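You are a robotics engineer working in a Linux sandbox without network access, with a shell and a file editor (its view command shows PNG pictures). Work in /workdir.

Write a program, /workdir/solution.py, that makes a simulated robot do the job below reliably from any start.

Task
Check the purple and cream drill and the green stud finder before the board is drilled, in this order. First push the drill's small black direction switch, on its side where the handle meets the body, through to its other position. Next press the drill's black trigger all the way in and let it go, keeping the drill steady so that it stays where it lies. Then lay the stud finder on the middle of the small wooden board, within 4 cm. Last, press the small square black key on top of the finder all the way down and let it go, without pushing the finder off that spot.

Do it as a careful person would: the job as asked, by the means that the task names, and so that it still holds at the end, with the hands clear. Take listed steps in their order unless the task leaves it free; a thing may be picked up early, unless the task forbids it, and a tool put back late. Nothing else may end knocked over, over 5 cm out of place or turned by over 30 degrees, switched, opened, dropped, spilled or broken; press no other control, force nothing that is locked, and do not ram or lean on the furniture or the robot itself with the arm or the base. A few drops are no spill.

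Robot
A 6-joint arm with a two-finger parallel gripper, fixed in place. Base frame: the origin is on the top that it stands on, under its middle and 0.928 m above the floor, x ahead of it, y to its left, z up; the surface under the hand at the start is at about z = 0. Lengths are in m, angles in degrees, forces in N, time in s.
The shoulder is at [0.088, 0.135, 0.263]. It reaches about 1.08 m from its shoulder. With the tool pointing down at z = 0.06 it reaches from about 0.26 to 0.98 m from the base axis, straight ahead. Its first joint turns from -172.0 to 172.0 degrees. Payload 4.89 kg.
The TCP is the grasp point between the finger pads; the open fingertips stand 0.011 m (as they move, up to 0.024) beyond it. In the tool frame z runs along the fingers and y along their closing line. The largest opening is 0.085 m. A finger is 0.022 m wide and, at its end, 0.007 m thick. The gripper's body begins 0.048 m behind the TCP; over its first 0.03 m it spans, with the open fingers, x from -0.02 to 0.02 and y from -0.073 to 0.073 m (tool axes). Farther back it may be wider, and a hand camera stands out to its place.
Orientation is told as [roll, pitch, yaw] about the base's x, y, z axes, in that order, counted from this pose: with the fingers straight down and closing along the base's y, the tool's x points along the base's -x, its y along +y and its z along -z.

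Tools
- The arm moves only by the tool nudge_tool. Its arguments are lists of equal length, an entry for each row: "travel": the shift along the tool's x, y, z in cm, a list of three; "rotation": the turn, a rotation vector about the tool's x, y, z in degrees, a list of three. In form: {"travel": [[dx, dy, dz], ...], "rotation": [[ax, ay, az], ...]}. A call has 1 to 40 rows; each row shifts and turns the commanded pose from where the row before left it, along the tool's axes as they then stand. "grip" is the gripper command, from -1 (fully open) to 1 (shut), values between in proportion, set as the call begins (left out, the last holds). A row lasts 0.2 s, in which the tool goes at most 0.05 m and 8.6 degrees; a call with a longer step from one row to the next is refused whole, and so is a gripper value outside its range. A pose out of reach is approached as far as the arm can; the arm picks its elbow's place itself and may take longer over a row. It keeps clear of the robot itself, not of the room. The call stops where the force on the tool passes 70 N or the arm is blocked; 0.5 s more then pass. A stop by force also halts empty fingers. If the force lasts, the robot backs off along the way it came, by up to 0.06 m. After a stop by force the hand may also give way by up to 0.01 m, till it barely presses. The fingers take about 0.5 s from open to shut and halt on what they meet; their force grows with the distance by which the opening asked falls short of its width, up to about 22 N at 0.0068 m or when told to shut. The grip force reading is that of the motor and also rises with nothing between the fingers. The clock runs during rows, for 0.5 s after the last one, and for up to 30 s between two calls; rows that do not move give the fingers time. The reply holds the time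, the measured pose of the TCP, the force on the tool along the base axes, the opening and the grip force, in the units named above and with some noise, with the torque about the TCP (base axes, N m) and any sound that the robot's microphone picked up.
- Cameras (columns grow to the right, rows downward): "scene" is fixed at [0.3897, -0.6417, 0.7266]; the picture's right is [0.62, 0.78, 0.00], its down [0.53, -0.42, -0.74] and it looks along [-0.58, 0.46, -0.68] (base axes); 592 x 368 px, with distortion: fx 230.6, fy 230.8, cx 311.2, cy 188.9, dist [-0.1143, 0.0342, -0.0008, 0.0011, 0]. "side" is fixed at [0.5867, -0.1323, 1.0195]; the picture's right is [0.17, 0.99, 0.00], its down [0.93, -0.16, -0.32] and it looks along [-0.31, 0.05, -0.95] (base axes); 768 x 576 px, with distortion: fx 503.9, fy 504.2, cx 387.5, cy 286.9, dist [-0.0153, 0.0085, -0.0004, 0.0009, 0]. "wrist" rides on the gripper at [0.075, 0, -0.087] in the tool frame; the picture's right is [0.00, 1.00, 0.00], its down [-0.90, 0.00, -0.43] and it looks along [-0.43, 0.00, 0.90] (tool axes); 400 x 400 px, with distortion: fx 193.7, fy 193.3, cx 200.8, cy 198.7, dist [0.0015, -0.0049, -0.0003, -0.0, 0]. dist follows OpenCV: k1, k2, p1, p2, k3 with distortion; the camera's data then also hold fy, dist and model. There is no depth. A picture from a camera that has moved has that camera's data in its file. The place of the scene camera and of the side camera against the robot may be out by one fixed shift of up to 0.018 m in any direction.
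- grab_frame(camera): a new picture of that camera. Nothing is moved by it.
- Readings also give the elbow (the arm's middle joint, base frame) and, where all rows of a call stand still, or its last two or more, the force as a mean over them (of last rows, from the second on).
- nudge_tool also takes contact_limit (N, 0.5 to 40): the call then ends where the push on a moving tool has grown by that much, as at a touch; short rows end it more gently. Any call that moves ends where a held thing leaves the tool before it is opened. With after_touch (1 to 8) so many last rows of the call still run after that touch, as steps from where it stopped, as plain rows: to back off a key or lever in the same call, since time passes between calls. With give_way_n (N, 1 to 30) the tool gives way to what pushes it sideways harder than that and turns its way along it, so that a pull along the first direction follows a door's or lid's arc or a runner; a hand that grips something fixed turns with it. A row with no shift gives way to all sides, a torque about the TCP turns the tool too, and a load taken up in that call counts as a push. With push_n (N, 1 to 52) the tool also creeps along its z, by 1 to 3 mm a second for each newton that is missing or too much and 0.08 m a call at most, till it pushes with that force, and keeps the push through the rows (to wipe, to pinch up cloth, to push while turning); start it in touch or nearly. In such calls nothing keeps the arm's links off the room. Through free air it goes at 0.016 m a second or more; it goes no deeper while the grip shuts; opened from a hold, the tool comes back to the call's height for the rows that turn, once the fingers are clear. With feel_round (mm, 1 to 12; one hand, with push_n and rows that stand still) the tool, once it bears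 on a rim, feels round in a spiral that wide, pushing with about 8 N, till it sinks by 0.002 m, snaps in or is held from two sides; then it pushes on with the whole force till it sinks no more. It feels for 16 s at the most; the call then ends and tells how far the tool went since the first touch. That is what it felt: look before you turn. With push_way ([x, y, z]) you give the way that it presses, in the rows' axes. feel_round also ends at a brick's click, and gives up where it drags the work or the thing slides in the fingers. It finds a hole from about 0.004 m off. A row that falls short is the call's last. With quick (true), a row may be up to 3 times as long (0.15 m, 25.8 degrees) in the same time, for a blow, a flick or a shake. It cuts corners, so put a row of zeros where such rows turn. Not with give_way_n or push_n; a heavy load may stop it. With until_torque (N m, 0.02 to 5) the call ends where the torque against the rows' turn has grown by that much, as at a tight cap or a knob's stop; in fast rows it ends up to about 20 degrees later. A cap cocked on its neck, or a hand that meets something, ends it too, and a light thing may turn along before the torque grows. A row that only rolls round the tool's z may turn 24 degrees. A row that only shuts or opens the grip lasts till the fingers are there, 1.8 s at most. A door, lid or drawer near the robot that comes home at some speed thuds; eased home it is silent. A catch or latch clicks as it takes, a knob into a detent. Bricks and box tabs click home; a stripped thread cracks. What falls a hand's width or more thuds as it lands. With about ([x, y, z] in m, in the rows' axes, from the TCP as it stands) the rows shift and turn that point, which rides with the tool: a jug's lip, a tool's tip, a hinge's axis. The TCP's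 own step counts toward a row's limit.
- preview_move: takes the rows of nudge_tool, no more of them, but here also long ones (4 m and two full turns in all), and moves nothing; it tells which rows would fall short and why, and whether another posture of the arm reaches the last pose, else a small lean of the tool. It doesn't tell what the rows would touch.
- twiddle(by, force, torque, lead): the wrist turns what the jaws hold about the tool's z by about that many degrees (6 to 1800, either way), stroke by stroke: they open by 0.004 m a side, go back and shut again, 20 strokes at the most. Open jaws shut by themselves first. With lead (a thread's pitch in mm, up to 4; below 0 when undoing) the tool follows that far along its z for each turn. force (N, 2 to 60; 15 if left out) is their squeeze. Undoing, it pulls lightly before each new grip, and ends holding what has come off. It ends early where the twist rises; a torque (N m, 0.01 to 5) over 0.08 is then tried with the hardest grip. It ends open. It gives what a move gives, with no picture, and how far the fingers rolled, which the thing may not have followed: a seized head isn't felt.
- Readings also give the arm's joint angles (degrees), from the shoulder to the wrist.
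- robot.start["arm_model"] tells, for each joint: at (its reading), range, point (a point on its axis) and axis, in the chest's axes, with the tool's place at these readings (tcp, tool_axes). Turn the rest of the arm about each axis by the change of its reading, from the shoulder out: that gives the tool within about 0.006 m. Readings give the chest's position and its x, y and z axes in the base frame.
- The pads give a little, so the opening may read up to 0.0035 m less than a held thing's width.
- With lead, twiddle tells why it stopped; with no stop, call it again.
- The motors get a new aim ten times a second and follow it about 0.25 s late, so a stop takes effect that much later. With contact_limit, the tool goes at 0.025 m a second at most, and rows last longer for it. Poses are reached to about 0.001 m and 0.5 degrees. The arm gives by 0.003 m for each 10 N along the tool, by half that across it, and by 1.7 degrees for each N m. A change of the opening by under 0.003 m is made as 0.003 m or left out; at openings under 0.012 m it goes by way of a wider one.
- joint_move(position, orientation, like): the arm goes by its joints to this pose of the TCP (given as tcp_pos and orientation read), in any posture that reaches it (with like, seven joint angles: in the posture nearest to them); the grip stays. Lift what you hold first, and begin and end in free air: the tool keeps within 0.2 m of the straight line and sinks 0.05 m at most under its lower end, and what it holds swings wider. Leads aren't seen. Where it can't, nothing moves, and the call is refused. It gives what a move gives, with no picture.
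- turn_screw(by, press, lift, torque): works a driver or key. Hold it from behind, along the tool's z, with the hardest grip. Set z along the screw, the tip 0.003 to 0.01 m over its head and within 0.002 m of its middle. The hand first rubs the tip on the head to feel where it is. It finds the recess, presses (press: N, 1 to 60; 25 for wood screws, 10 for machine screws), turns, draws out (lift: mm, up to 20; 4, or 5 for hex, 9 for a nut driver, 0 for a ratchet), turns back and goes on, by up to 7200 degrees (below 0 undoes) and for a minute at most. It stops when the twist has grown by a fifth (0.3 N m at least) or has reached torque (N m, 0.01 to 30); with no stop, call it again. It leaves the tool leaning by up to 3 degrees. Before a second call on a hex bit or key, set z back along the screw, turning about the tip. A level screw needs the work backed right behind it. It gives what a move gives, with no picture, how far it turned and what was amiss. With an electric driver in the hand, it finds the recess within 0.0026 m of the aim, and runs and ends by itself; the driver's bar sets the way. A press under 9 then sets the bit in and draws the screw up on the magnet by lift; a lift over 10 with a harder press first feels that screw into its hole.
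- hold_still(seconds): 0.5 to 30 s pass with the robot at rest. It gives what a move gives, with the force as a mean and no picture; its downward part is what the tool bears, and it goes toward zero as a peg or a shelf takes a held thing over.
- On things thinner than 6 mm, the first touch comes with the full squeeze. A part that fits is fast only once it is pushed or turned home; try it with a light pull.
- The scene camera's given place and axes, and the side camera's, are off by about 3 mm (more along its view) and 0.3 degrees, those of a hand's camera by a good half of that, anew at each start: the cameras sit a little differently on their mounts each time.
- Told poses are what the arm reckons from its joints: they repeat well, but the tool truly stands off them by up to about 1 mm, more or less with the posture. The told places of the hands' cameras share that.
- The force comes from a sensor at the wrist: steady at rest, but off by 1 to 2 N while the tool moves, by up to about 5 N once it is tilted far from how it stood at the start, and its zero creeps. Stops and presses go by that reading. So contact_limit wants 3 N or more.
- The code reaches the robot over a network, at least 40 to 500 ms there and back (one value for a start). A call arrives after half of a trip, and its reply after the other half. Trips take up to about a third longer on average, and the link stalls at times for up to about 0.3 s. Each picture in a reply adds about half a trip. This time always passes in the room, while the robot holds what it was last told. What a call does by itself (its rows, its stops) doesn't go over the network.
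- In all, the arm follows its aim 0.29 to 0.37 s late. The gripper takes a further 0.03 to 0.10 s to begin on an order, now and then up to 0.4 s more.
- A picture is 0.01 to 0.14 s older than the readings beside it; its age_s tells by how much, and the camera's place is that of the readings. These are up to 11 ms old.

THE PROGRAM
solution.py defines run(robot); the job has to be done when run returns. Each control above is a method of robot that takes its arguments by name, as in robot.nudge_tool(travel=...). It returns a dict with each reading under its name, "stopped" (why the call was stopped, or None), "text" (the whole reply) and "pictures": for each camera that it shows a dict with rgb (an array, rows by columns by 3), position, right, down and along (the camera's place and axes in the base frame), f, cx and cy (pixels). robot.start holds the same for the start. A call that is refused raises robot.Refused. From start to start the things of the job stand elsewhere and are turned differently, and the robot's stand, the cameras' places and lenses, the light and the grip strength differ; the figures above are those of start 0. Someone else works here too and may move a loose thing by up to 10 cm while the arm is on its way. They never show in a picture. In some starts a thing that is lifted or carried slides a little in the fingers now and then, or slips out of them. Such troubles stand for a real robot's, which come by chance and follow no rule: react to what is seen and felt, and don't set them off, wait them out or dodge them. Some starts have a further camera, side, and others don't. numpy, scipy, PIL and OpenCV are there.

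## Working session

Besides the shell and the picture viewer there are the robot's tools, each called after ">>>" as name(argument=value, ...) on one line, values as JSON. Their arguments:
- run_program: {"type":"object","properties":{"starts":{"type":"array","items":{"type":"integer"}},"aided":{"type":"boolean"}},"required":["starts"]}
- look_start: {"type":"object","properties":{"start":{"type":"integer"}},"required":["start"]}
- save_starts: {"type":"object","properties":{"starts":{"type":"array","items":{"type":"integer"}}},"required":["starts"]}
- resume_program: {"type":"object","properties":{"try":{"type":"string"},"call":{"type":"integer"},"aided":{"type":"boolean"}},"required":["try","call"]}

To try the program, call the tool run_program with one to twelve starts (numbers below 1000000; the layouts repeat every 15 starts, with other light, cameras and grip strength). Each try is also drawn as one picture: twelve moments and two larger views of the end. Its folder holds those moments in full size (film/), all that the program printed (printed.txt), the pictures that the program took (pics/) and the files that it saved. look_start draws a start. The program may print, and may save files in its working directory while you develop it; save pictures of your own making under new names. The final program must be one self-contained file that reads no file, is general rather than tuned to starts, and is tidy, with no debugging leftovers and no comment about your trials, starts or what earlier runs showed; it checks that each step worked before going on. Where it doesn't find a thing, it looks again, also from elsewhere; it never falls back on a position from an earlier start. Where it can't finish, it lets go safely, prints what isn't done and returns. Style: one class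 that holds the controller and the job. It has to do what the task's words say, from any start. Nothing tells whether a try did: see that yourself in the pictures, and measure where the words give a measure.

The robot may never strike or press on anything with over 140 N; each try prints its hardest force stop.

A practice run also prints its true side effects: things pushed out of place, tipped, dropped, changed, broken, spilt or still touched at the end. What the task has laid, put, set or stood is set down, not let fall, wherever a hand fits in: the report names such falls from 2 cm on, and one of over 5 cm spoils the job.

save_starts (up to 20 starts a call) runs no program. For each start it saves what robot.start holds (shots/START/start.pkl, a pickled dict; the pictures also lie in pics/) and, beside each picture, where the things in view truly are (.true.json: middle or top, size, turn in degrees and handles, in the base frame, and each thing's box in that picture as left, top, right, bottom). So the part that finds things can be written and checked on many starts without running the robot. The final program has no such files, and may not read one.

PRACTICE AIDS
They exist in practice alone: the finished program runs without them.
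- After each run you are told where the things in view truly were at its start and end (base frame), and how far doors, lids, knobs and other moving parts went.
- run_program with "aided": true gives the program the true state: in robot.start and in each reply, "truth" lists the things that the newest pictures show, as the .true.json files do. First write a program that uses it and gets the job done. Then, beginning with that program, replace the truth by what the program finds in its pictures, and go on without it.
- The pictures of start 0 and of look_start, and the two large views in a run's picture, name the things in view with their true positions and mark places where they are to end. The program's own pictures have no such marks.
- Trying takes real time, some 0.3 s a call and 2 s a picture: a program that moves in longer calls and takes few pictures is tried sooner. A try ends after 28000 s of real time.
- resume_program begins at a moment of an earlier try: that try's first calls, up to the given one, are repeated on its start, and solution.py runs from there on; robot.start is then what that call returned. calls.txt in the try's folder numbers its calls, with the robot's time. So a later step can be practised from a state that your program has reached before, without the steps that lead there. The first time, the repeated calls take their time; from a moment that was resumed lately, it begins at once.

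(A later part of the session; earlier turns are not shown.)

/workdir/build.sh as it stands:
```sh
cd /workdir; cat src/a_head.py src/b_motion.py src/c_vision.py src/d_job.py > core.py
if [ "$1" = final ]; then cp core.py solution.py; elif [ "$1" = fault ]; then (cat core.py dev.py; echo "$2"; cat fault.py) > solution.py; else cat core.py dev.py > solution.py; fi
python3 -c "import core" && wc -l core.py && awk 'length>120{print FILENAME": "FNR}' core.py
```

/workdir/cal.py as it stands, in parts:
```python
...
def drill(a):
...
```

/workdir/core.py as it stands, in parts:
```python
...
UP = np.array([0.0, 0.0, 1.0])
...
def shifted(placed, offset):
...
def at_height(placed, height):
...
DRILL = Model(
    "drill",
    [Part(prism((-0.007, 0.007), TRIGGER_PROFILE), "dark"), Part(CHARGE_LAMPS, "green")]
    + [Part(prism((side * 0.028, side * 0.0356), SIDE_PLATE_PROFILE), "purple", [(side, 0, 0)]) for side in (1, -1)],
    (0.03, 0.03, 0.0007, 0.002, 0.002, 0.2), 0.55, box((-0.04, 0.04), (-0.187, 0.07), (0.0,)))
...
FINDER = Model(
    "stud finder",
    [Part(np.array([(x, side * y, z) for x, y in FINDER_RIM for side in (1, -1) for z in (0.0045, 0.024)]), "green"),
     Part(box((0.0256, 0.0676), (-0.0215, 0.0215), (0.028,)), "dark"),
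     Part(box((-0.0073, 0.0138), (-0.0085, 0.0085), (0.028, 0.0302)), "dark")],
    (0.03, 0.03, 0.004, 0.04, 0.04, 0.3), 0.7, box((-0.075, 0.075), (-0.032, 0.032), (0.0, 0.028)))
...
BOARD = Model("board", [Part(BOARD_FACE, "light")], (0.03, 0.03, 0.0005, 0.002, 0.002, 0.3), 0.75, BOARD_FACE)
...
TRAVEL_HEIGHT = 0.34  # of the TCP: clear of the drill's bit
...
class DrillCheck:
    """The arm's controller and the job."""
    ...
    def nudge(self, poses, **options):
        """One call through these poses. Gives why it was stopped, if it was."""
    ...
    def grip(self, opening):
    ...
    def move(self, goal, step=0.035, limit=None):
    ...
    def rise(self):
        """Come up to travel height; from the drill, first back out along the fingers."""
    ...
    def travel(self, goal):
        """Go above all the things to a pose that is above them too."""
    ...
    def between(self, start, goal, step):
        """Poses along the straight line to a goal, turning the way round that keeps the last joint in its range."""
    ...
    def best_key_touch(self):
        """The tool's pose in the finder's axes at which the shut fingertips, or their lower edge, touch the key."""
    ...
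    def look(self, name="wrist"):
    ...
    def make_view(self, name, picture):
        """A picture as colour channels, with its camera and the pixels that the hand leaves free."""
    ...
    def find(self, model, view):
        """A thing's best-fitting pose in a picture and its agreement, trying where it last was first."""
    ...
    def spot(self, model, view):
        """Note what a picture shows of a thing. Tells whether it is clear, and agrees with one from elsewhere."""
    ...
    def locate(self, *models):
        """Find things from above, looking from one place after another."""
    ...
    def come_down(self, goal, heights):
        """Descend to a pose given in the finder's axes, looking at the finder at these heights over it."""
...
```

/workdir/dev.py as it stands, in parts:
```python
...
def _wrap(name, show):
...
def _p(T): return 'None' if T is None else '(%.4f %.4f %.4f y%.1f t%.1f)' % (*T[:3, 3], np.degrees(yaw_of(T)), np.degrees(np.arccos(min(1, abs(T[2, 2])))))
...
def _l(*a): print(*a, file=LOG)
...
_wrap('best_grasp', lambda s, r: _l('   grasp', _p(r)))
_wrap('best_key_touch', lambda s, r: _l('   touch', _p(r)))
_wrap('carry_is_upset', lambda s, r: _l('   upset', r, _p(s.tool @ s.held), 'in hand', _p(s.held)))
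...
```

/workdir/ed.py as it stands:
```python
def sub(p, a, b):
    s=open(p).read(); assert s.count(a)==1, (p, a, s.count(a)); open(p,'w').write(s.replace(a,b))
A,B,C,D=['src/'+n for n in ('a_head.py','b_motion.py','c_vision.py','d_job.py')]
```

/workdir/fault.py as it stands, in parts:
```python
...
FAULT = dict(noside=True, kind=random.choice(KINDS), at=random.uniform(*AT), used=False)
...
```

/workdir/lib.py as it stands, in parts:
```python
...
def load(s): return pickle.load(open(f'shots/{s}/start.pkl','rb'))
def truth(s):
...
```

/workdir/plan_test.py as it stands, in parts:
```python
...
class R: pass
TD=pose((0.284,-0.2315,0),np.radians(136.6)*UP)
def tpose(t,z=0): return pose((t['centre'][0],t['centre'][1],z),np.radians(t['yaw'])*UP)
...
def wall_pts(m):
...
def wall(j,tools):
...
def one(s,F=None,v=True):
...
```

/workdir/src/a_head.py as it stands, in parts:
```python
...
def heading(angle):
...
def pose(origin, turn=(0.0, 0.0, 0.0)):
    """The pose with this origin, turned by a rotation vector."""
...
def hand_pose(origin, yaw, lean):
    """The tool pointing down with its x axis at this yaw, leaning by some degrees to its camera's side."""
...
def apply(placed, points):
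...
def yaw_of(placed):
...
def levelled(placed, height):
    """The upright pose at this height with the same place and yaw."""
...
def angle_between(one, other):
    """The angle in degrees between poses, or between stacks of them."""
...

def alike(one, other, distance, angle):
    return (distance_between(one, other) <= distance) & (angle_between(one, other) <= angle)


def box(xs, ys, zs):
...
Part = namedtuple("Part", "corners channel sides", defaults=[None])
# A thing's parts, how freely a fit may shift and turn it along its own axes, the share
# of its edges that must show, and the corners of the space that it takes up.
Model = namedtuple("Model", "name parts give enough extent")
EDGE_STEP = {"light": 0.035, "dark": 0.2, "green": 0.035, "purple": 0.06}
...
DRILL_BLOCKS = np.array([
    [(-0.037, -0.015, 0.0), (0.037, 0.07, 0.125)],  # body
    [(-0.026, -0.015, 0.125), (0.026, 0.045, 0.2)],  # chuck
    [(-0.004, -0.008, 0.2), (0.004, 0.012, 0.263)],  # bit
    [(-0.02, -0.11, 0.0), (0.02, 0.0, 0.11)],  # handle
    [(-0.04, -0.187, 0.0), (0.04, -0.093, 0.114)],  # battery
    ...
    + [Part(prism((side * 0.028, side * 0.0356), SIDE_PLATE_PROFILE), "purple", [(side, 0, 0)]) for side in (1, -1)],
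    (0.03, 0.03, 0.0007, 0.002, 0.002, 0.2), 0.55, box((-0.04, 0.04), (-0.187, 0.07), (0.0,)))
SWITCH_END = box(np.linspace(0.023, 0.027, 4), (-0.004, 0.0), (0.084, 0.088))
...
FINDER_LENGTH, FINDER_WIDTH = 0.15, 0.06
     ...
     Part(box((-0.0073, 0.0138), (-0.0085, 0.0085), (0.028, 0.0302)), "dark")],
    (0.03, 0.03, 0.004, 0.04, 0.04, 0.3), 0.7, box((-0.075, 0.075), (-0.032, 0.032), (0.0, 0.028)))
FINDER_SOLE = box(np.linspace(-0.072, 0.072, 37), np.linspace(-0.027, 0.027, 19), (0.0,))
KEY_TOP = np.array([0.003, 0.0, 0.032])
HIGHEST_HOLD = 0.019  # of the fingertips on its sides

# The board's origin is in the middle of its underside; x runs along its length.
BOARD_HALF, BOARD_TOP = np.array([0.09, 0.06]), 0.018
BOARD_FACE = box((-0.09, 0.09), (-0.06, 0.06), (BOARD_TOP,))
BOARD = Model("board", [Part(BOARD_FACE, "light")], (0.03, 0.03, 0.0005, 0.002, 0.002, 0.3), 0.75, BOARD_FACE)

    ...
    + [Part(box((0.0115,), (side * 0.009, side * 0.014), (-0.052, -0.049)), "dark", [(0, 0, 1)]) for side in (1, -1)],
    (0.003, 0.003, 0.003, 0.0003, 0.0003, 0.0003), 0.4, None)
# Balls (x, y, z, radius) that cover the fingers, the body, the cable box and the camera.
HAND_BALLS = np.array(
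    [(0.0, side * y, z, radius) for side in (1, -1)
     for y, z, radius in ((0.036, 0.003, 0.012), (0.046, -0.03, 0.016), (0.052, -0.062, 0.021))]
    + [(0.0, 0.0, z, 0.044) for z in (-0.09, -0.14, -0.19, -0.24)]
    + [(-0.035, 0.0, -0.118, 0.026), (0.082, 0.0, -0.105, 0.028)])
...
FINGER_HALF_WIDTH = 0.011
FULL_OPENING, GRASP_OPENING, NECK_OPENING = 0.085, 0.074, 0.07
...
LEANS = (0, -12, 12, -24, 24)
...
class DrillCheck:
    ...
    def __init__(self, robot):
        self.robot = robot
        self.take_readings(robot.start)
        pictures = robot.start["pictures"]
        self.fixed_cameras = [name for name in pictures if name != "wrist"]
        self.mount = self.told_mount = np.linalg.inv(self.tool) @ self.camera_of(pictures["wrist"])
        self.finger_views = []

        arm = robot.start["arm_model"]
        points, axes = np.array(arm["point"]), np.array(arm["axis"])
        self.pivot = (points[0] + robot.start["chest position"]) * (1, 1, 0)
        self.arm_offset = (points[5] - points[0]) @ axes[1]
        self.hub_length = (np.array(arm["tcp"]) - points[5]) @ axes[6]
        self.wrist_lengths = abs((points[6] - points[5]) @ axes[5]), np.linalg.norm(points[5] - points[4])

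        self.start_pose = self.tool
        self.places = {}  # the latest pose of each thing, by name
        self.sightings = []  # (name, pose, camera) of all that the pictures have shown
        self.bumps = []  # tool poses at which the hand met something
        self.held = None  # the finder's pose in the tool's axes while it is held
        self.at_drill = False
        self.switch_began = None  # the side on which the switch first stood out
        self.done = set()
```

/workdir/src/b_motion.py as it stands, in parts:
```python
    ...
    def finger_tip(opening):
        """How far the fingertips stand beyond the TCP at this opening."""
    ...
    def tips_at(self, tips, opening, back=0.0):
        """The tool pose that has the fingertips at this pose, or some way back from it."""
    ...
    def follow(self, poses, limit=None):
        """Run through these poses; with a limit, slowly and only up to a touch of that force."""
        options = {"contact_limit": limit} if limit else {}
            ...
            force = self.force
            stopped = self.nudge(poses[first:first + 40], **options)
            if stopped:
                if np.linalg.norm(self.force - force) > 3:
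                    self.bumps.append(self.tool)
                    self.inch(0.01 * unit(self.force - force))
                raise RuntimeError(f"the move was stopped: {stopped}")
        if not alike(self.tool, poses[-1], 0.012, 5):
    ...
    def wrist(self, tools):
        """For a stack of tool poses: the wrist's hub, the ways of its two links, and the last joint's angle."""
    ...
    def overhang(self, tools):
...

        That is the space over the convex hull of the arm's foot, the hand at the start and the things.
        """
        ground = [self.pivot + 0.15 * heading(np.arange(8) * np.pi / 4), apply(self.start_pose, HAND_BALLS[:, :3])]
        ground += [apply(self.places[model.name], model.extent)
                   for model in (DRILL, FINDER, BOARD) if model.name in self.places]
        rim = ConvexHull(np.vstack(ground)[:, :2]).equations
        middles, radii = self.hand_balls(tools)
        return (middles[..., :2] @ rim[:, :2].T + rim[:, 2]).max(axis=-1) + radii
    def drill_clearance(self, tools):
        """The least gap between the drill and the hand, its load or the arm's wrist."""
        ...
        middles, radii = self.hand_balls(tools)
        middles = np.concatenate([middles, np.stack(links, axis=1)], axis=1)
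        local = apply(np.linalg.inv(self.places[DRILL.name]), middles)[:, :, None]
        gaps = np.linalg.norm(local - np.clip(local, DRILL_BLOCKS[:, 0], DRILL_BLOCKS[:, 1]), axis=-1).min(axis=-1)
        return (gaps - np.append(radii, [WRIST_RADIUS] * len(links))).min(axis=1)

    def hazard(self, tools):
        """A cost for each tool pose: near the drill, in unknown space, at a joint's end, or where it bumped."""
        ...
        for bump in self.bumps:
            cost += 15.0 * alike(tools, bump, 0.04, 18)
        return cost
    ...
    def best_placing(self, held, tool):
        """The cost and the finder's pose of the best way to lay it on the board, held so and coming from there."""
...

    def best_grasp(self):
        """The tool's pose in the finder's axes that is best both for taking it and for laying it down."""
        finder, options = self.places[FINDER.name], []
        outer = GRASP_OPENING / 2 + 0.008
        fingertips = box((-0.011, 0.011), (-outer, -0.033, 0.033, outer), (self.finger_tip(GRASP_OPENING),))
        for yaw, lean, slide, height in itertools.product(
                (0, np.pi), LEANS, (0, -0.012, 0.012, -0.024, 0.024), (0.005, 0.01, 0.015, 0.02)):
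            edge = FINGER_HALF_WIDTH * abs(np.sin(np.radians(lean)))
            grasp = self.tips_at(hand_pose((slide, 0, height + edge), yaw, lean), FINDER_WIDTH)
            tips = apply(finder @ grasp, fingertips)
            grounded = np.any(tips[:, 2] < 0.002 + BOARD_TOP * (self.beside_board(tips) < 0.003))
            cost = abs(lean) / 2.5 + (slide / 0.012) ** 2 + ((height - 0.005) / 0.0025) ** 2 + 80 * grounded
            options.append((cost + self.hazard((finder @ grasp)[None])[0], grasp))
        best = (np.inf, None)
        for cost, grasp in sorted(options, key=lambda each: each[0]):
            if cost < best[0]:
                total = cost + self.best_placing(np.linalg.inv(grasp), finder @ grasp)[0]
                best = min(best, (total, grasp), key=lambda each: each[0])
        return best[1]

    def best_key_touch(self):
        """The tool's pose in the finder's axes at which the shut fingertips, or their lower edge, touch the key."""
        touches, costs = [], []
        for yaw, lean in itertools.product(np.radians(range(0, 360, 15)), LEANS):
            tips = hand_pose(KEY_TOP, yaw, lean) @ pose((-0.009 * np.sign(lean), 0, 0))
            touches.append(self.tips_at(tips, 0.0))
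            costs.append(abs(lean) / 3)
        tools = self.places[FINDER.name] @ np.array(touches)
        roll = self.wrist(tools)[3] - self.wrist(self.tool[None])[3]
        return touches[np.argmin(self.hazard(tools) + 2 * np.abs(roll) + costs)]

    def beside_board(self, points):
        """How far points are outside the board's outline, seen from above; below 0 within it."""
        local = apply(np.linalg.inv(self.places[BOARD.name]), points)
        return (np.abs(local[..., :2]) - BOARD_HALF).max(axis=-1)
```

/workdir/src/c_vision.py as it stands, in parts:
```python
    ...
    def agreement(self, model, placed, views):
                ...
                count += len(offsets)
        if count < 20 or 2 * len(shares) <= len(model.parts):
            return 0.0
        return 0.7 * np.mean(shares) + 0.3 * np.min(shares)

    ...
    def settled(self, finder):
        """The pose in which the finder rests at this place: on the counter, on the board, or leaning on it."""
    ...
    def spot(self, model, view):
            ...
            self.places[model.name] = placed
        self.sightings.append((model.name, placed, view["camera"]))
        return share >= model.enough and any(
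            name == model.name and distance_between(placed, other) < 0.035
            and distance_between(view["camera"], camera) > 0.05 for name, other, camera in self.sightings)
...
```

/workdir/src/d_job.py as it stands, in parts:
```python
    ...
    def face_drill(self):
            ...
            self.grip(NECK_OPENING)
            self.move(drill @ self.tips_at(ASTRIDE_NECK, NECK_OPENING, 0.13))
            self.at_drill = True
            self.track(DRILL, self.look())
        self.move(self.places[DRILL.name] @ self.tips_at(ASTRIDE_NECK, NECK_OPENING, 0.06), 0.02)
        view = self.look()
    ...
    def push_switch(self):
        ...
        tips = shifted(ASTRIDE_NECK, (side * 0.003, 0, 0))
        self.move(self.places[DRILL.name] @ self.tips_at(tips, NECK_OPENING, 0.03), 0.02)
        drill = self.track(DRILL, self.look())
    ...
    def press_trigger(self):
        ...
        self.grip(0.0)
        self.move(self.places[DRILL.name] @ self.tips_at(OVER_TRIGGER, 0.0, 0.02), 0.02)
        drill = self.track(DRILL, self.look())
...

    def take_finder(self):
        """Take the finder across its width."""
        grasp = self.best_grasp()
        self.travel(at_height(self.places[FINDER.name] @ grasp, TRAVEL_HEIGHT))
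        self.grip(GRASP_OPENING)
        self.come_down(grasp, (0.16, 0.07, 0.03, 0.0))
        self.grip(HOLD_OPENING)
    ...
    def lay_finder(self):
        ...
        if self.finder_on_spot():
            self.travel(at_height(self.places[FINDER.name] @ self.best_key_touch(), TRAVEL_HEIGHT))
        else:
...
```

```bash
cd /workdir && (cat core.py dev.py; cat <<'E'

def run(robot):
    d = DrillCheck(robot)
    for name, picture in sorted(robot.start["pictures"].items()):
        view = d.make_view(name, picture)
        for model in (DRILL, FINDER, BOARD):
            d.spot(model, view)
    d.locate(FINDER, BOARD)
    touch = shifted(d.best_key_touch(), (-0.028, 0, -0.004))
    d.travel(at_height(d.places[FINDER.name] @ touch, TRAVEL_HEIGHT))
    d.grip(0.0)
    d.come_down(touch, (0.16, 0.06, 0.02))
    for push, way in ((4, (0, 1, 0)), (8, (0, -1, 0)), (12, (0, 1, 0)), (8, (-1, 0, 0))):
        F = d.places[FINDER.name]
        d.move(shifted(F @ touch, 0.002 * UP), 0.005, limit=5)
        w = F[:3, :3] @ np.array(way, float)
        d.nudge([d.tool] * 3, push_n=push)
        print(push, way, 'F', d.force, 'z', d.tool[2, 3])
        d.nudge(d.between(d.tool, shifted(d.tool, 0.03 * w), 0.004), push_n=push)
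        print('   F', d.force, 'z', d.tool[2, 3])
        d.move(shifted(d.tool, 0.04 * UP))
        T, s = d.find(FINDER, d.look())
        d.places[FINDER.name] = T
        print('   moved', _p(np.linalg.inv(F) @ T), s)
    d.rise()
E
) > solution.py
```

```text
(no output)
```

>>> run_program(starts=[14,9], aided=true)

```text
start 14: the program ran to its end; ended at 56 s after 33 calls; force stops 0; side effects: none; picture: runs/014_start14/film.png
truly, at the start (base frame, m): cordless drill direction switch middle [0.281, -0.228, 0.087], slid to 0.004 (shut -0.004, open 0.004); cordless drill trigger middle [0.301, -0.213, 0.1], slid to -0.0 (shut 0.0, open 0.008); stud finder middle [0.559, -0.365, 0.014], turned 144.0 degrees; stain sample board middle [0.687, -0.195, 0.009], turned 116.0 degrees; stud finder key middle [0.557, -0.364, 0.029], slid to -0.0 (shut 0.0, open 0.003); cordless drill chuck middle [0.276, -0.24, 0.173], turned to -0.0 degrees (shut 0.0, open 360.0); cordless drill battery middle [0.384, -0.126, 0.055], turned 137.0 degrees; cordless drill middle [0.308, -0.205, 0.067], turned 137.0 degrees
truly, at the end (base frame, m): cordless drill direction switch middle [0.281, -0.228, 0.087], slid to 0.004 (shut -0.004, open 0.004); cordless drill trigger middle [0.301, -0.213, 0.1], slid to -0.0 (shut 0.0, open 0.008); stud finder middle [0.577, -0.397, 0.014], turned 152.0 degrees; stain sample board middle [0.687, -0.195, 0.009], turned 116.0 degrees; stud finder key middle [0.575, -0.395, 0.029], slid to -0.0 (shut 0.0, open 0.003); cordless drill chuck middle [0.276, -0.24, 0.173], turned to -0.0 degrees (shut 0.0, open 360.0)
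truly, parts that move: cordless drill direction switch slides from -4 (shut) to 4 (open) mm: 4 at the start, 4 to 4 on the way, 4 at the end; cordless drill trigger slides from 0 (shut) to 8 (open) mm: -0 at the start, -0 to -0 on the way, -0 at the end; stud finder key slides from 0 (shut) to 3 (open) mm: -0 at the start, -0 to -0 on the way, -0 at the end; cordless drill chuck turns from 0 (shut) to 360 (open) degrees: -0 at the start, -0 to -0 on the way, -0 at the end
4 (0, 1, 0) F [-0.4  0.1  2.8] z 0.0509
   F [ 0.9 -0.3  0.7] z 0.0509
   moved (-0.0038 0.0118 0.0000 y-0.4 t0.0) 0.9166666666666665
8 (0, -1, 0) F [-2.6  2.2 12.1] z 0.0511
   F [-1.  -2.5  7.7] z 0.0508
   moved (-0.0003 -0.0286 0.0000 y0.6 t0.0) 0.8846491228070175
12 (0, 1, 0) F [-3.5  4.  17.7] z 0.051
   F [ 0.4  3.1 12.1] z 0.051
   moved (-0.0026 0.0310 0.0000 y6.2 t0.0) 0.8909090909090909
8 (-1, 0, 0) F [-1.3  1.9 11.5] z 0.051
   F [-1.3  1.   8.9] z 0.0511
   moved (-0.0255 0.0033 0.0000 y1.4 t0.0) 0.8846491228070175

start 9: the program crashed; ended at 22 s after 13 calls; force stops 0; side effects: none; picture: runs/014_start9/film.png
truly, at the start (base frame, m): cordless drill direction switch middle [0.281, -0.229, 0.087], slid to 0.004 (shut -0.004, open 0.004); cordless drill trigger middle [0.301, -0.213, 0.1], slid to -0.0 (shut 0.0, open 0.008); stud finder middle [0.338, -0.392, 0.014], turned 53.0 degrees; stain sample board middle [0.528, -0.193, 0.009], turned 49.0 degrees; stud finder key middle [0.34, -0.389, 0.029], slid to -0.0 (shut 0.0, open 0.003); cordless drill chuck middle [0.276, -0.24, 0.173], turned to -0.0 degrees (shut 0.0, open 360.0); cordless drill middle [0.308, -0.206, 0.067], turned 137.0 degrees; cordless drill battery middle [0.384, -0.126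, 0.055], turned 137.0 degrees
truly, at the end (base frame, m): cordless drill direction switch middle [0.281, -0.229, 0.087], slid to 0.004 (shut -0.004, open 0.004); cordless drill trigger middle [0.301, -0.213, 0.1], slid to -0.0 (shut 0.0, open 0.008); stud finder middle [0.338, -0.392, 0.014], turned 53.0 degrees; stain sample board middle [0.528, -0.193, 0.009], turned 49.0 degrees; stud finder key middle [0.34, -0.389, 0.029], slid to -0.0 (shut 0.0, open 0.003); cordless drill middle [0.308, -0.206, 0.067], turned 137.0 degrees; cordless drill chuck middle [0.276, -0.24, 0.173], turned to -0.0 degrees (shut 0.0, open 360.0); cordless drill battery middle [0.384, -0.126, 0.055], turned 137.0 degrees
truly, parts that move: cordless drill direction switch slides from -4 (shut) to 4 (open) mm: 4 at the start, 4 to 4 on the way, 4 at the end; cordless drill trigger slides from 0 (shut) to 8 (open) mm: -0 at the start, -0 to -0 on the way, -0 at the end; stud finder key slides from 0 (shut) to 3 (open) mm: -0 at the start, -0 to -0 on the way, -0 at the end; cordless drill chuck turns from 0 (shut) to 360 (open) degrees: -0 at the start, -0 to -0 on the way, -0 at the end
Traceback (most recent call last):
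  File "solution.py", line 979, in run
    d.come_down(touch, (0.16, 0.06, 0.02))
    ~~~~~~~~~~~^^^^^^^^^^^^^^^^^^^^^^^^^^^
  File "solution.py", line 799, in come_down
    self.track(FINDER, self.look())
    ~~~~~~~~~~^^^^^^^^^^^^^^^^^^^^^
  File "solution.py", line 722, in track
    raise RuntimeError(f"the {model.name} doesn't show where it was")
RuntimeError: the stud finder doesn't show where it was
```

```bash
cd /workdir && tail -12 runs/014_start9/log.txt | cut -c1-170; ls runs/014_start9/pics; python3 -c "
import cv2,glob,numpy as np
fs=sorted(glob.glob('runs/014_start9/pics/*_wrist.png'))[-2:]
cv2.imwrite('v/a.png',np.hstack([cv2.imread(f) for f in fs]))"
```

```text
   find board (0.5259 -0.1939 -0.0000 y49.4 t0.0) 0.98 cam z 0.46
   touch (0.0011 0.0033 0.0573 y120.0 t12.0)
   route 7 to (0.3162 -0.4118 0.3400 y172.2 t12.0) over 0.018 gap 0.097
t8.2 n5 {} (0.3183 -0.3579 0.3521 y164.8 t7.3) e1.1 F [-0.2, 0.0, -0.6] w0.0851 J7 -53.1  
t11.1 n2 {'contact_limit': 8} (0.3166 -0.4111 0.3397 y172.2 t12.1) e0.9 F [-0.2, 0.1, -0.1] w0.0851 J7 -60.4  
t12.7 n1 {'grip': 1.0} (0.3158 -0.4117 0.3394 y172.2 t12.0) e1.0 F [-0.5, 0.1, -0.3] w0.0000 J7 -60.5  
t14.2 n4 {} (0.3174 -0.4118 0.2139 y172.2 t12.0) e1.3 F [-0.2, -0.1, 0.0] w0.0000 J7 -60.4  
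   find stud finder (0.3366 -0.3928 0.0000 y52.5 t0.0) 1.00 cam z 0.31
t19.0 n3 {'contact_limit': 5} (0.3171 -0.4123 0.1131 y172.2 t12.0) e0.6 F [-0.1, 0.0, -0.1] w0.0000 J7 -60.4  
   find stud finder (0.3366 -0.3925 0.0000 y52.6 t0.0) 1.00 cam z 0.21
t21.5 n2 {'contact_limit': 5} (0.3174 -0.4115 0.0740 y172.7 t12.0) e0.8 F [-0.2, -0.1, 0.0] w0.0000 J7 -60.8  
   find stud finder (0.3378 -0.3905 0.0000 y-121.5 t0.0) 0.31 cam z 0.17
000_scene.json
000_scene.png
000_side.json
000_side.png
000_wrist.json
000_wrist.png
005_wrist.json
005_wrist.png
011_wrist.json
011_wrist.png
014_wrist.json
014_wrist.png
016_wrist.json
016_wrist.png
```

View /workdir/v/a.png

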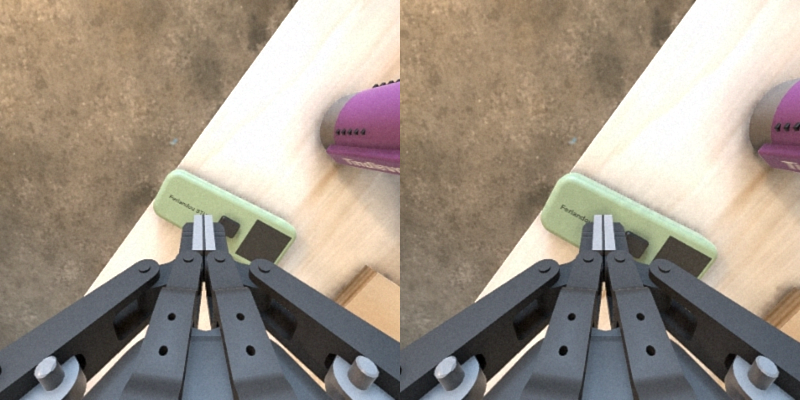

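```bash
cd /workdir && python3 - <<'E'
from ed import *
# models: least number of parts in view
sub(A,'''# A thing's parts, how freely a fit may shift and turn it along its own axes, the share
# of its edges that must show, and the corners of the space that it takes up.
Model = namedtuple("Model", "name parts give enough extent")''','''# A thing's parts, how freely a fit may shift and turn it along its own axes, how many parts
# and what share of their edges must show, and the corners of the space that it takes up.
Model = namedtuple("Model", "name parts give least_parts enough extent")''')
sub(A,'0.002, 0.002, 0.2), 0.55,','0.002, 0.002, 0.2), 3, 0.55,')
sub(A,'0.04, 0.04, 0.3), 0.7,','0.04, 0.04, 0.3), 1, 0.7,')
sub(A,'0.002, 0.002, 0.3), 0.75,','0.002, 0.002, 0.3), 1, 0.75,')
sub(A,'0.0003, 0.0003), 0.4,','0.0003, 0.0003), 3, 0.4,')
sub(C,'''        if count < 20 or 2 * len(shares) <= len(model.parts):
            return 0.0
''','''        if count < 20 or len(shares) < model.least_parts:
            return 0.0
        if 2 * len(shares) < len(model.parts):
            shares.append(model.enough)
''')
sub(A,'''KEY_TOP = np.array([0.003, 0.0, 0.032])
HIGHEST_HOLD = 0.019  # of the fingertips on its sides
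''','''KEY_TOP, BARE_TOP = np.array([0.003, 0.0, 0.032]), np.array([-0.028, 0.0, 0.028])
HIGHEST_HOLD = 0.019  # of the fingertips on its sides
''')
sub(A,'''        self.start_pose = self.tool
''','''        self.start_pose = self.tool
        self.ground = [self.pivot + 0.15 * heading(np.arange(8) * np.pi / 4), apply(self.tool, HAND_BALLS[:, :3])]
''')
sub(B,'''        That is the space over the convex hull of the arm's foot, the hand at the start and the things.
        """
        ground = [self.pivot + 0.15 * heading(np.arange(8) * np.pi / 4), apply(self.start_pose, HAND_BALLS[:, :3])]
        ground += [apply(self.places[model.name], model.extent)
                   for model in (DRILL, FINDER, BOARD) if model.name in self.places]
        rim = ConvexHull(np.vstack(ground)[:, :2]).equations
''','''        That is the space over the convex hull of the arm's foot, the hand at the start, and
        the places where things lie or have lain.
        """
        things = [apply(self.places[model.name], model.extent)
                  for model in (DRILL, FINDER, BOARD) if model.name in self.places]
        rim = ConvexHull(np.vstack(self.ground + things)[:, :2]).equations
''')
sub(C,'''        self.sightings.append((model.name, placed, view["camera"]))
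        if not alike(''','''        self.sightings.append((model.name, placed, view["camera"]))
        self.ground.append(apply(placed, model.extent))
        if not alike(''')
sub(B,'''            if stopped:
                if np.linalg.norm(self.force - force) > 3:
                    self.bumps.append(self.tool)
                    self.inch''','''            if stopped:
                if "left the tool" not in stopped:
                    self.bumps.append(self.tool)
                if np.linalg.norm(self.force - force) > 3:
                    self.inch''')
sub(B,'''        middles = np.concatenate([middles, np.stack(links, axis=1)], axis=1)
        local = apply(np.linalg.inv(self.places[DRILL.name]), middles)[:, :, None]
        gaps = np.linalg.norm(local - np.clip(local, DRILL_BLOCKS[:, 0], DRILL_BLOCKS[:, 1]), axis=-1).min(axis=-1)
        return''','''        gaps = self.beside_drill(np.concatenate([middles, np.stack(links, axis=1)], axis=1))
        return''')
sub(B,'''            cost += 15.0 * alike(tools, bump, 0.04, 18)''','''            cost += 15.0 * ((ground_distance(tools, bump) < 0.04) & (angle_between(tools, bump) < 18))''')
sub(A,'''def alike(''','''def ground_distance(one, other):
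    return np.linalg.norm(one[..., :2, 3] - other[..., :2, 3], axis=-1)


def alike(''')
s=open(B).read()
i=s.index('    def best_grasp(self):')
s=s[:i]+'''    def best_grasp(self):
        """The tool's pose in the finder's axes that is best for taking it and laying it down; None if none fits."""
        finder, options = self.places[FINDER.name], []
        spread = GRASP_OPENING / 2 + np.array([-0.004, 0.008])
        fingertips = box((-FINGER_HALF_WIDTH, FINGER_HALF_WIDTH), (*spread, *-spread), (self.finger_tip(GRASP_OPENING),))
        for yaw, lean, slide, height in itertools.product(
                (0, np.pi), LEANS, (0, -0.012, 0.012, -0.024, 0.024), (0.005, 0.01, 0.015)):
            edge = FINGER_HALF_WIDTH * abs(np.sin(np.radians(lean)))
            grasp = self.tips_at(hand_pose((slide, 0, height + edge), yaw, lean), FINDER_WIDTH)
            tools, tips = (finder @ grasp)[None], apply(finder @ grasp, fingertips)
            aloft = np.all(tips[:, 2] > 0.002 + BOARD_TOP * (self.beside_board(tips) < 0.003))
            if aloft and self.drill_clearance(tools)[0] > 0.012:
                cost = abs(lean) / 2.5 + (slide / 0.012) ** 2 + ((height - 0.005) / 0.0025) ** 2
                options.append((cost + self.hazard(tools)[0], grasp))
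        best = (np.inf, None)
        for cost, grasp in sorted(options, key=lambda each: each[0]):
            if cost < best[0]:
                total = cost + self.best_placing(np.linalg.inv(grasp), finder @ grasp)[0]
                best = min(best, (total, grasp), key=lambda each: each[0])
        return best[1]

    def best_touch(self, point):
        """The tool's pose in the finder's axes at which the shut fingertips, or their lower edge, touch a point."""
        touches, costs = [], []
        for yaw, lean in itertools.product(np.radians(range(0, 360, 15)), LEANS):
            tips = hand_pose(point, yaw, lean) @ pose((-0.009 * np.sign(lean), 0, 0))
            touches.append(self.tips_at(tips, 0.0))
            costs.append(abs(lean) / 3)
        tools = self.places[FINDER.name] @ np.array(touches)
        roll = self.wrist(tools)[3] - self.wrist(self.tool[None])[3]
        return touches[np.argmin(self.hazard(tools) + 2 * np.abs(roll) + costs)]

    def best_slide(self):
        """The shift along the counter that gives most room round the finder and pushes it into nothing."""
        finder = levelled(self.places[FINDER.name], 0.0)
        grasps = np.array([hand_pose(0.024 * UP, yaw, 0) for yaw in (0, np.pi)])

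        def cost(slide):
            soles = apply(finder, FINDER_SOLE) + np.linspace(0, 1, 6)[:, None, None] * slide
            gaps = np.array([self.beside_board(soles), self.beside_drill(soles)]).min(axis=-1)
            blocked = np.any(gaps < np.minimum(gaps[:, :1] - 0.002, 0.012))
            hazards = self.hazard(np.vstack([shifted(finder, slide) @ grasps, [shifted(self.tool, slide)]]))
            return 1e4 * blocked + 2e3 * max(0.03 - gaps[:, -1].min(), 0) + hazards[:2].min() + hazards[2]

        return min((reach * heading(turn) for reach in (0.03, 0.06) for turn in np.arange(24) * np.pi / 12), key=cost)

    def beside_board(self, points):
        """How far points are outside the board's outline, seen from above; below 0 within it."""
        local = apply(np.linalg.inv(self.places[BOARD.name]), points)
        return (np.abs(local[..., :2]) - BOARD_HALF).max(axis=-1)

    def beside_drill(self, points):
        """How far points are from the drill."""
        local = apply(np.linalg.inv(self.places[DRILL.name]), points)[..., None, :]
        return np.linalg.norm(local - np.clip(local, DRILL_BLOCKS[:, 0], DRILL_BLOCKS[:, 1]), axis=-1).min(axis=-1)
'''
open(B,'w').write(s)
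sub(D,'''    def take_finder(self):
        """Take the finder across its width."""
        grasp = self.best_grasp()
        self.travel(at_height(self.places[FINDER.name] @ grasp, TRAVEL_HEIGHT))
        self.grip(GRASP_OPENING)
''','''    def draw_out(self):
        """Slide the finder out of a cramped place, with the shut fingertips on its bare top."""
        touch = self.best_touch(BARE_TOP)
        self.grip(0.0)
        self.travel(at_height(self.places[FINDER.name] @ touch, TRAVEL_HEIGHT))
        self.come_down(touch, (0.16, 0.06, 0.02))
        self.move(shifted(self.places[FINDER.name] @ touch, 0.002 * UP), 0.005, limit=5)
        slide, down = self.best_slide(), (-UP @ self.tool[:3, :3]).tolist()
        rows = [self.tool] * 4 + list(self.between(self.tool, shifted(self.tool, slide), 0.004))
        self.nudge(rows, push_n=7, push_way=down)
        self.places[FINDER.name] = self.settled(shifted(self.places[FINDER.name], slide))
        self.locate(FINDER, BOARD)

    def take_finder(self):
        """Take the finder across its width, first making room for the hand where that is needed."""
        grasp = self.best_grasp()
        if grasp is None or any(ground_distance(bump, self.places[FINDER.name]) < 0.1 for bump in self.bumps):
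            self.draw_out()
            grasp = self.best_grasp()
        if grasp is None:
            raise RuntimeError("there is no room for the fingers beside the stud finder")
        self.grip(GRASP_OPENING)
        self.travel(at_height(self.places[FINDER.name] @ grasp, TRAVEL_HEIGHT))
''')
s=open(D).read().replace('self.best_key_touch()','self.best_touch(KEY_TOP)'); open(D,'w').write(s)
sub(D,'''NECK_OPENING, 0.13))''','''NECK_OPENING, 0.13), limit=8)''')
sub(D,'''NECK_OPENING, 0.06), 0.02)''','''NECK_OPENING, 0.06), 0.02, limit=8)''')
sub(D,'''NECK_OPENING, 0.03), 0.02)''','''NECK_OPENING, 0.03), 0.02, limit=8)''')
sub(D,'''0.0, 0.02), 0.02)''','''0.0, 0.02), 0.02, limit=8)''')
s=open('dev.py').read().replace("_wrap('best_key_touch', lambda s, r: _l('   touch', _p(r)))","_wrap('best_touch', lambda s, r, p: _l('   touch', _p(r)))\n_wrap('best_slide', lambda s, r: _l('   SLIDE OUT', np.round(r, 3)))"); open('dev.py','w').write(s)
E
sh build.sh
cat > plan_test2.py <<'E'
from plan_test import *
import cv2
def setup(s,F):
    r=R(); r.start=lib.load(s); t=lib.truth(s); j=DrillCheck(r)
    j.places={'drill':TD,'stud finder':F,'board':tpose(t['stain sample board'])}
    j.places['stud finder']=j.settled(F)
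    j.ground.append(apply(tpose(t['stud finder']),FINDER.extent))
    return j
def home(j):
    x,y=j.places['stud finder'][:2,3]; lean=np.clip(110*(np.hypot(x,y)-0.48),0,22); be=np.arctan2(y,x)
    j.tool=hand_pose((0.38+lean/400)*heading(be)+0.38*UP,be+np.pi,lean)
SHUT=np.array([(0,0,0.012,0.012),(0,0.012,-0.02,0.018),(0,-0.012,-0.02,0.018),(0,0.03,-0.055,0.021),(0,-0.03,-0.055,0.021)]+HAND_BALLS[6:].tolist())
def shutgaps(j,tools):
    tools=np.asarray(tools); m=np.einsum("nij,kj->nki",tools[:,:3,:3],SHUT[:,:3])+tools[:,None,:3,3]
    return (wall_pts(m)-SHUT[:,3]).min(), (j.beside_drill(m)-SHUT[:,3]).min()
def trial(s,F):
    j=setup(s,F); out=''; bad=False
    for k in range(4):
        home(j); F=j.places['stud finder']; g=j.best_grasp()
        if g is not None:
            w=wall(j,[F@g])
            if w>0: return (out+' grasp ok',bad) if out else (None,False)
            out+=' wall%d'%(1000*w)
        else: out+=' none'
        t=j.best_touch(BARE_TOP); j.tool=F@t; sl=j.best_slide(); gw,gd=shutgaps(j,[j.tool,shifted(j.tool,sl/2),shifted(j.tool,sl)]); arm=j.drill_clearance(np.array([j.tool,shifted(j.tool,sl)])).min()
        j.ground.append(apply(F,FINDER.extent)); N=j.settled(shifted(F,sl)); j.places['stud finder']=N
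        P=apply(N,FINDER_SOLE)
        out+=' [slide %.0f@%.0f hand w%d d%d a%d; then w%d d%d b%d e%d]'%(1000*np.linalg.norm(sl),np.degrees(np.arctan2(sl[1],sl[0])),*(1000*np.array([gw,gd,arm,wall_pts(P).min(),j.beside_drill(P).min(),j.beside_board(P).min(),(N[0,3]+N[1,3]+0.16)/1.414])))
        bad|= gw<0 or gd<0.003 or wall_pts(P).min()<0.003
    return out+' FAIL',True
rng=np.random.default_rng(int(sys.argv[2])); n=0; c=0
print(trial(13,pose((0.362,-0.298,0),np.radians(48)*UP)))
while n<int(sys.argv[1]):
    s=rng.integers(15); t=lib.truth(s); F0=tpose(t['stud finder']); b=tpose(t['stain sample board'])
    F=shifted(F0,rng.uniform(0.06,0.1)*heading(rng.uniform(0,7)))@pose((0,0,0),rng.uniform(-.2,.2)*UP)
    if rng.random()<0.35: F=shifted(F0,rng.uniform(0.3,0.8)*(b-F0)[:3,3]+0.03*heading(rng.uniform(0,7)))@pose((0,0,0),rng.uniform(-1,1)*UP)
    P=apply(F,box(np.linspace(-.075,.075,9),np.linspace(-.032,.032,5),(0.01,)))
    l=apply(np.linalg.inv(TD),P)[:,None]; dd=np.linalg.norm(l-np.clip(l,DRILL_BLOCKS[:,0],DRILL_BLOCKS[:,1]),axis=-1).min()
    if wall_pts(P).min()<0.005 or dd<0.005 or (P[:,0]+P[:,1]).min()<-0.18: continue
    n+=1; o,bad=trial(s,F)
    if o:
        c+=1
        print('BAD' if bad else '   ','%2d F(%.3f %.3f %4d)'%(s,*F[:2,3],np.degrees(yaw_of(F))),o,flush=True)
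print(c,'of',n)
E
timeout 570 python3 plan_test2.py 300 1 | cut -c1-220
```

```text
982 core.py
core.py: 377
(' none [slide 60@-60 hand w148 d34 a31; then w228 d95 b-20 e142] grasp ok', np.False_)
BAD  5 F(0.563 -0.495  137)  wall-3 [slide 30@135 hand w-22 d248 a214; then w0 d245 b51 e161] grasp ok
     1 F(0.531 -0.480   56)  wall-2 [slide 60@120 hand w47 d136 a91; then w94 d215 b74 e164] grasp ok
    11 F(0.399 -0.365  -30)  none [slide 60@-120 hand w179 d33 a33; then w170 d75 b46 e79] grasp ok
     1 F(0.577 -0.466   56)  wall-13 [slide 60@135 hand w1 d158 a106; then w69 d234 b55 e191] grasp ok
     1 F(0.546 -0.467   56)  wall-8 [slide 60@135 hand w32 d135 a90; then w95 d214 b70 e168] grasp ok
     1 F(0.594 -0.418   60)  wall-5 [slide 60@165 hand w15 d147 a96; then w76 d216 b37 e207] grasp ok
6 of 300
```

```bash
cd /workdir && python3 - <<'E'
from ed import *
sub(B,'''        fingertips = box((-FINGER_HALF_WIDTH, FINGER_HALF_WIDTH), (*spread, *-spread), (self.finger_tip(GRASP_OPENING),))''','''        fingertips = box((-0.011, 0.011), (*spread, *-spread), (self.finger_tip(GRASP_OPENING),))''')
sub(D,'''        slide, down = self.best_slide(), (-UP @ self.tool[:3, :3]).tolist()
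        rows = [self.tool] * 4 + list(self.between(self.tool, shifted(self.tool, slide), 0.004))
        self.nudge(rows, push_n=7, push_way=down)
''','''        slide, push = self.best_slide(), {"push_n": 7, "push_way": (-UP @ self.tool[:3, :3]).tolist()}
        self.nudge([self.tool] * 4, **push)
        self.nudge(self.between(self.tool, shifted(self.tool, slide), 0.004), contact_limit=10, **push)
''')
s=open('fault.py').read()
s+='''_bg = DrillCheck.best_grasp
def _bg2(self):
    if FAULT.get('cramp') == (FAULT['kind'] != 'drop' or FAULT['used']) == True:
        FAULT['cramp'] = False
        return None
    return _bg(self)
DrillCheck.best_grasp = _bg2
FAULT['cramp'] = globals().get('CRAMP', False)
'''
open('fault.py','w').write(s)
E
sh build.sh fault "KINDS=['drop','drop','none']; AT=(0.07,0.125); CRAMP=True"
```

```text
982 core.py
```

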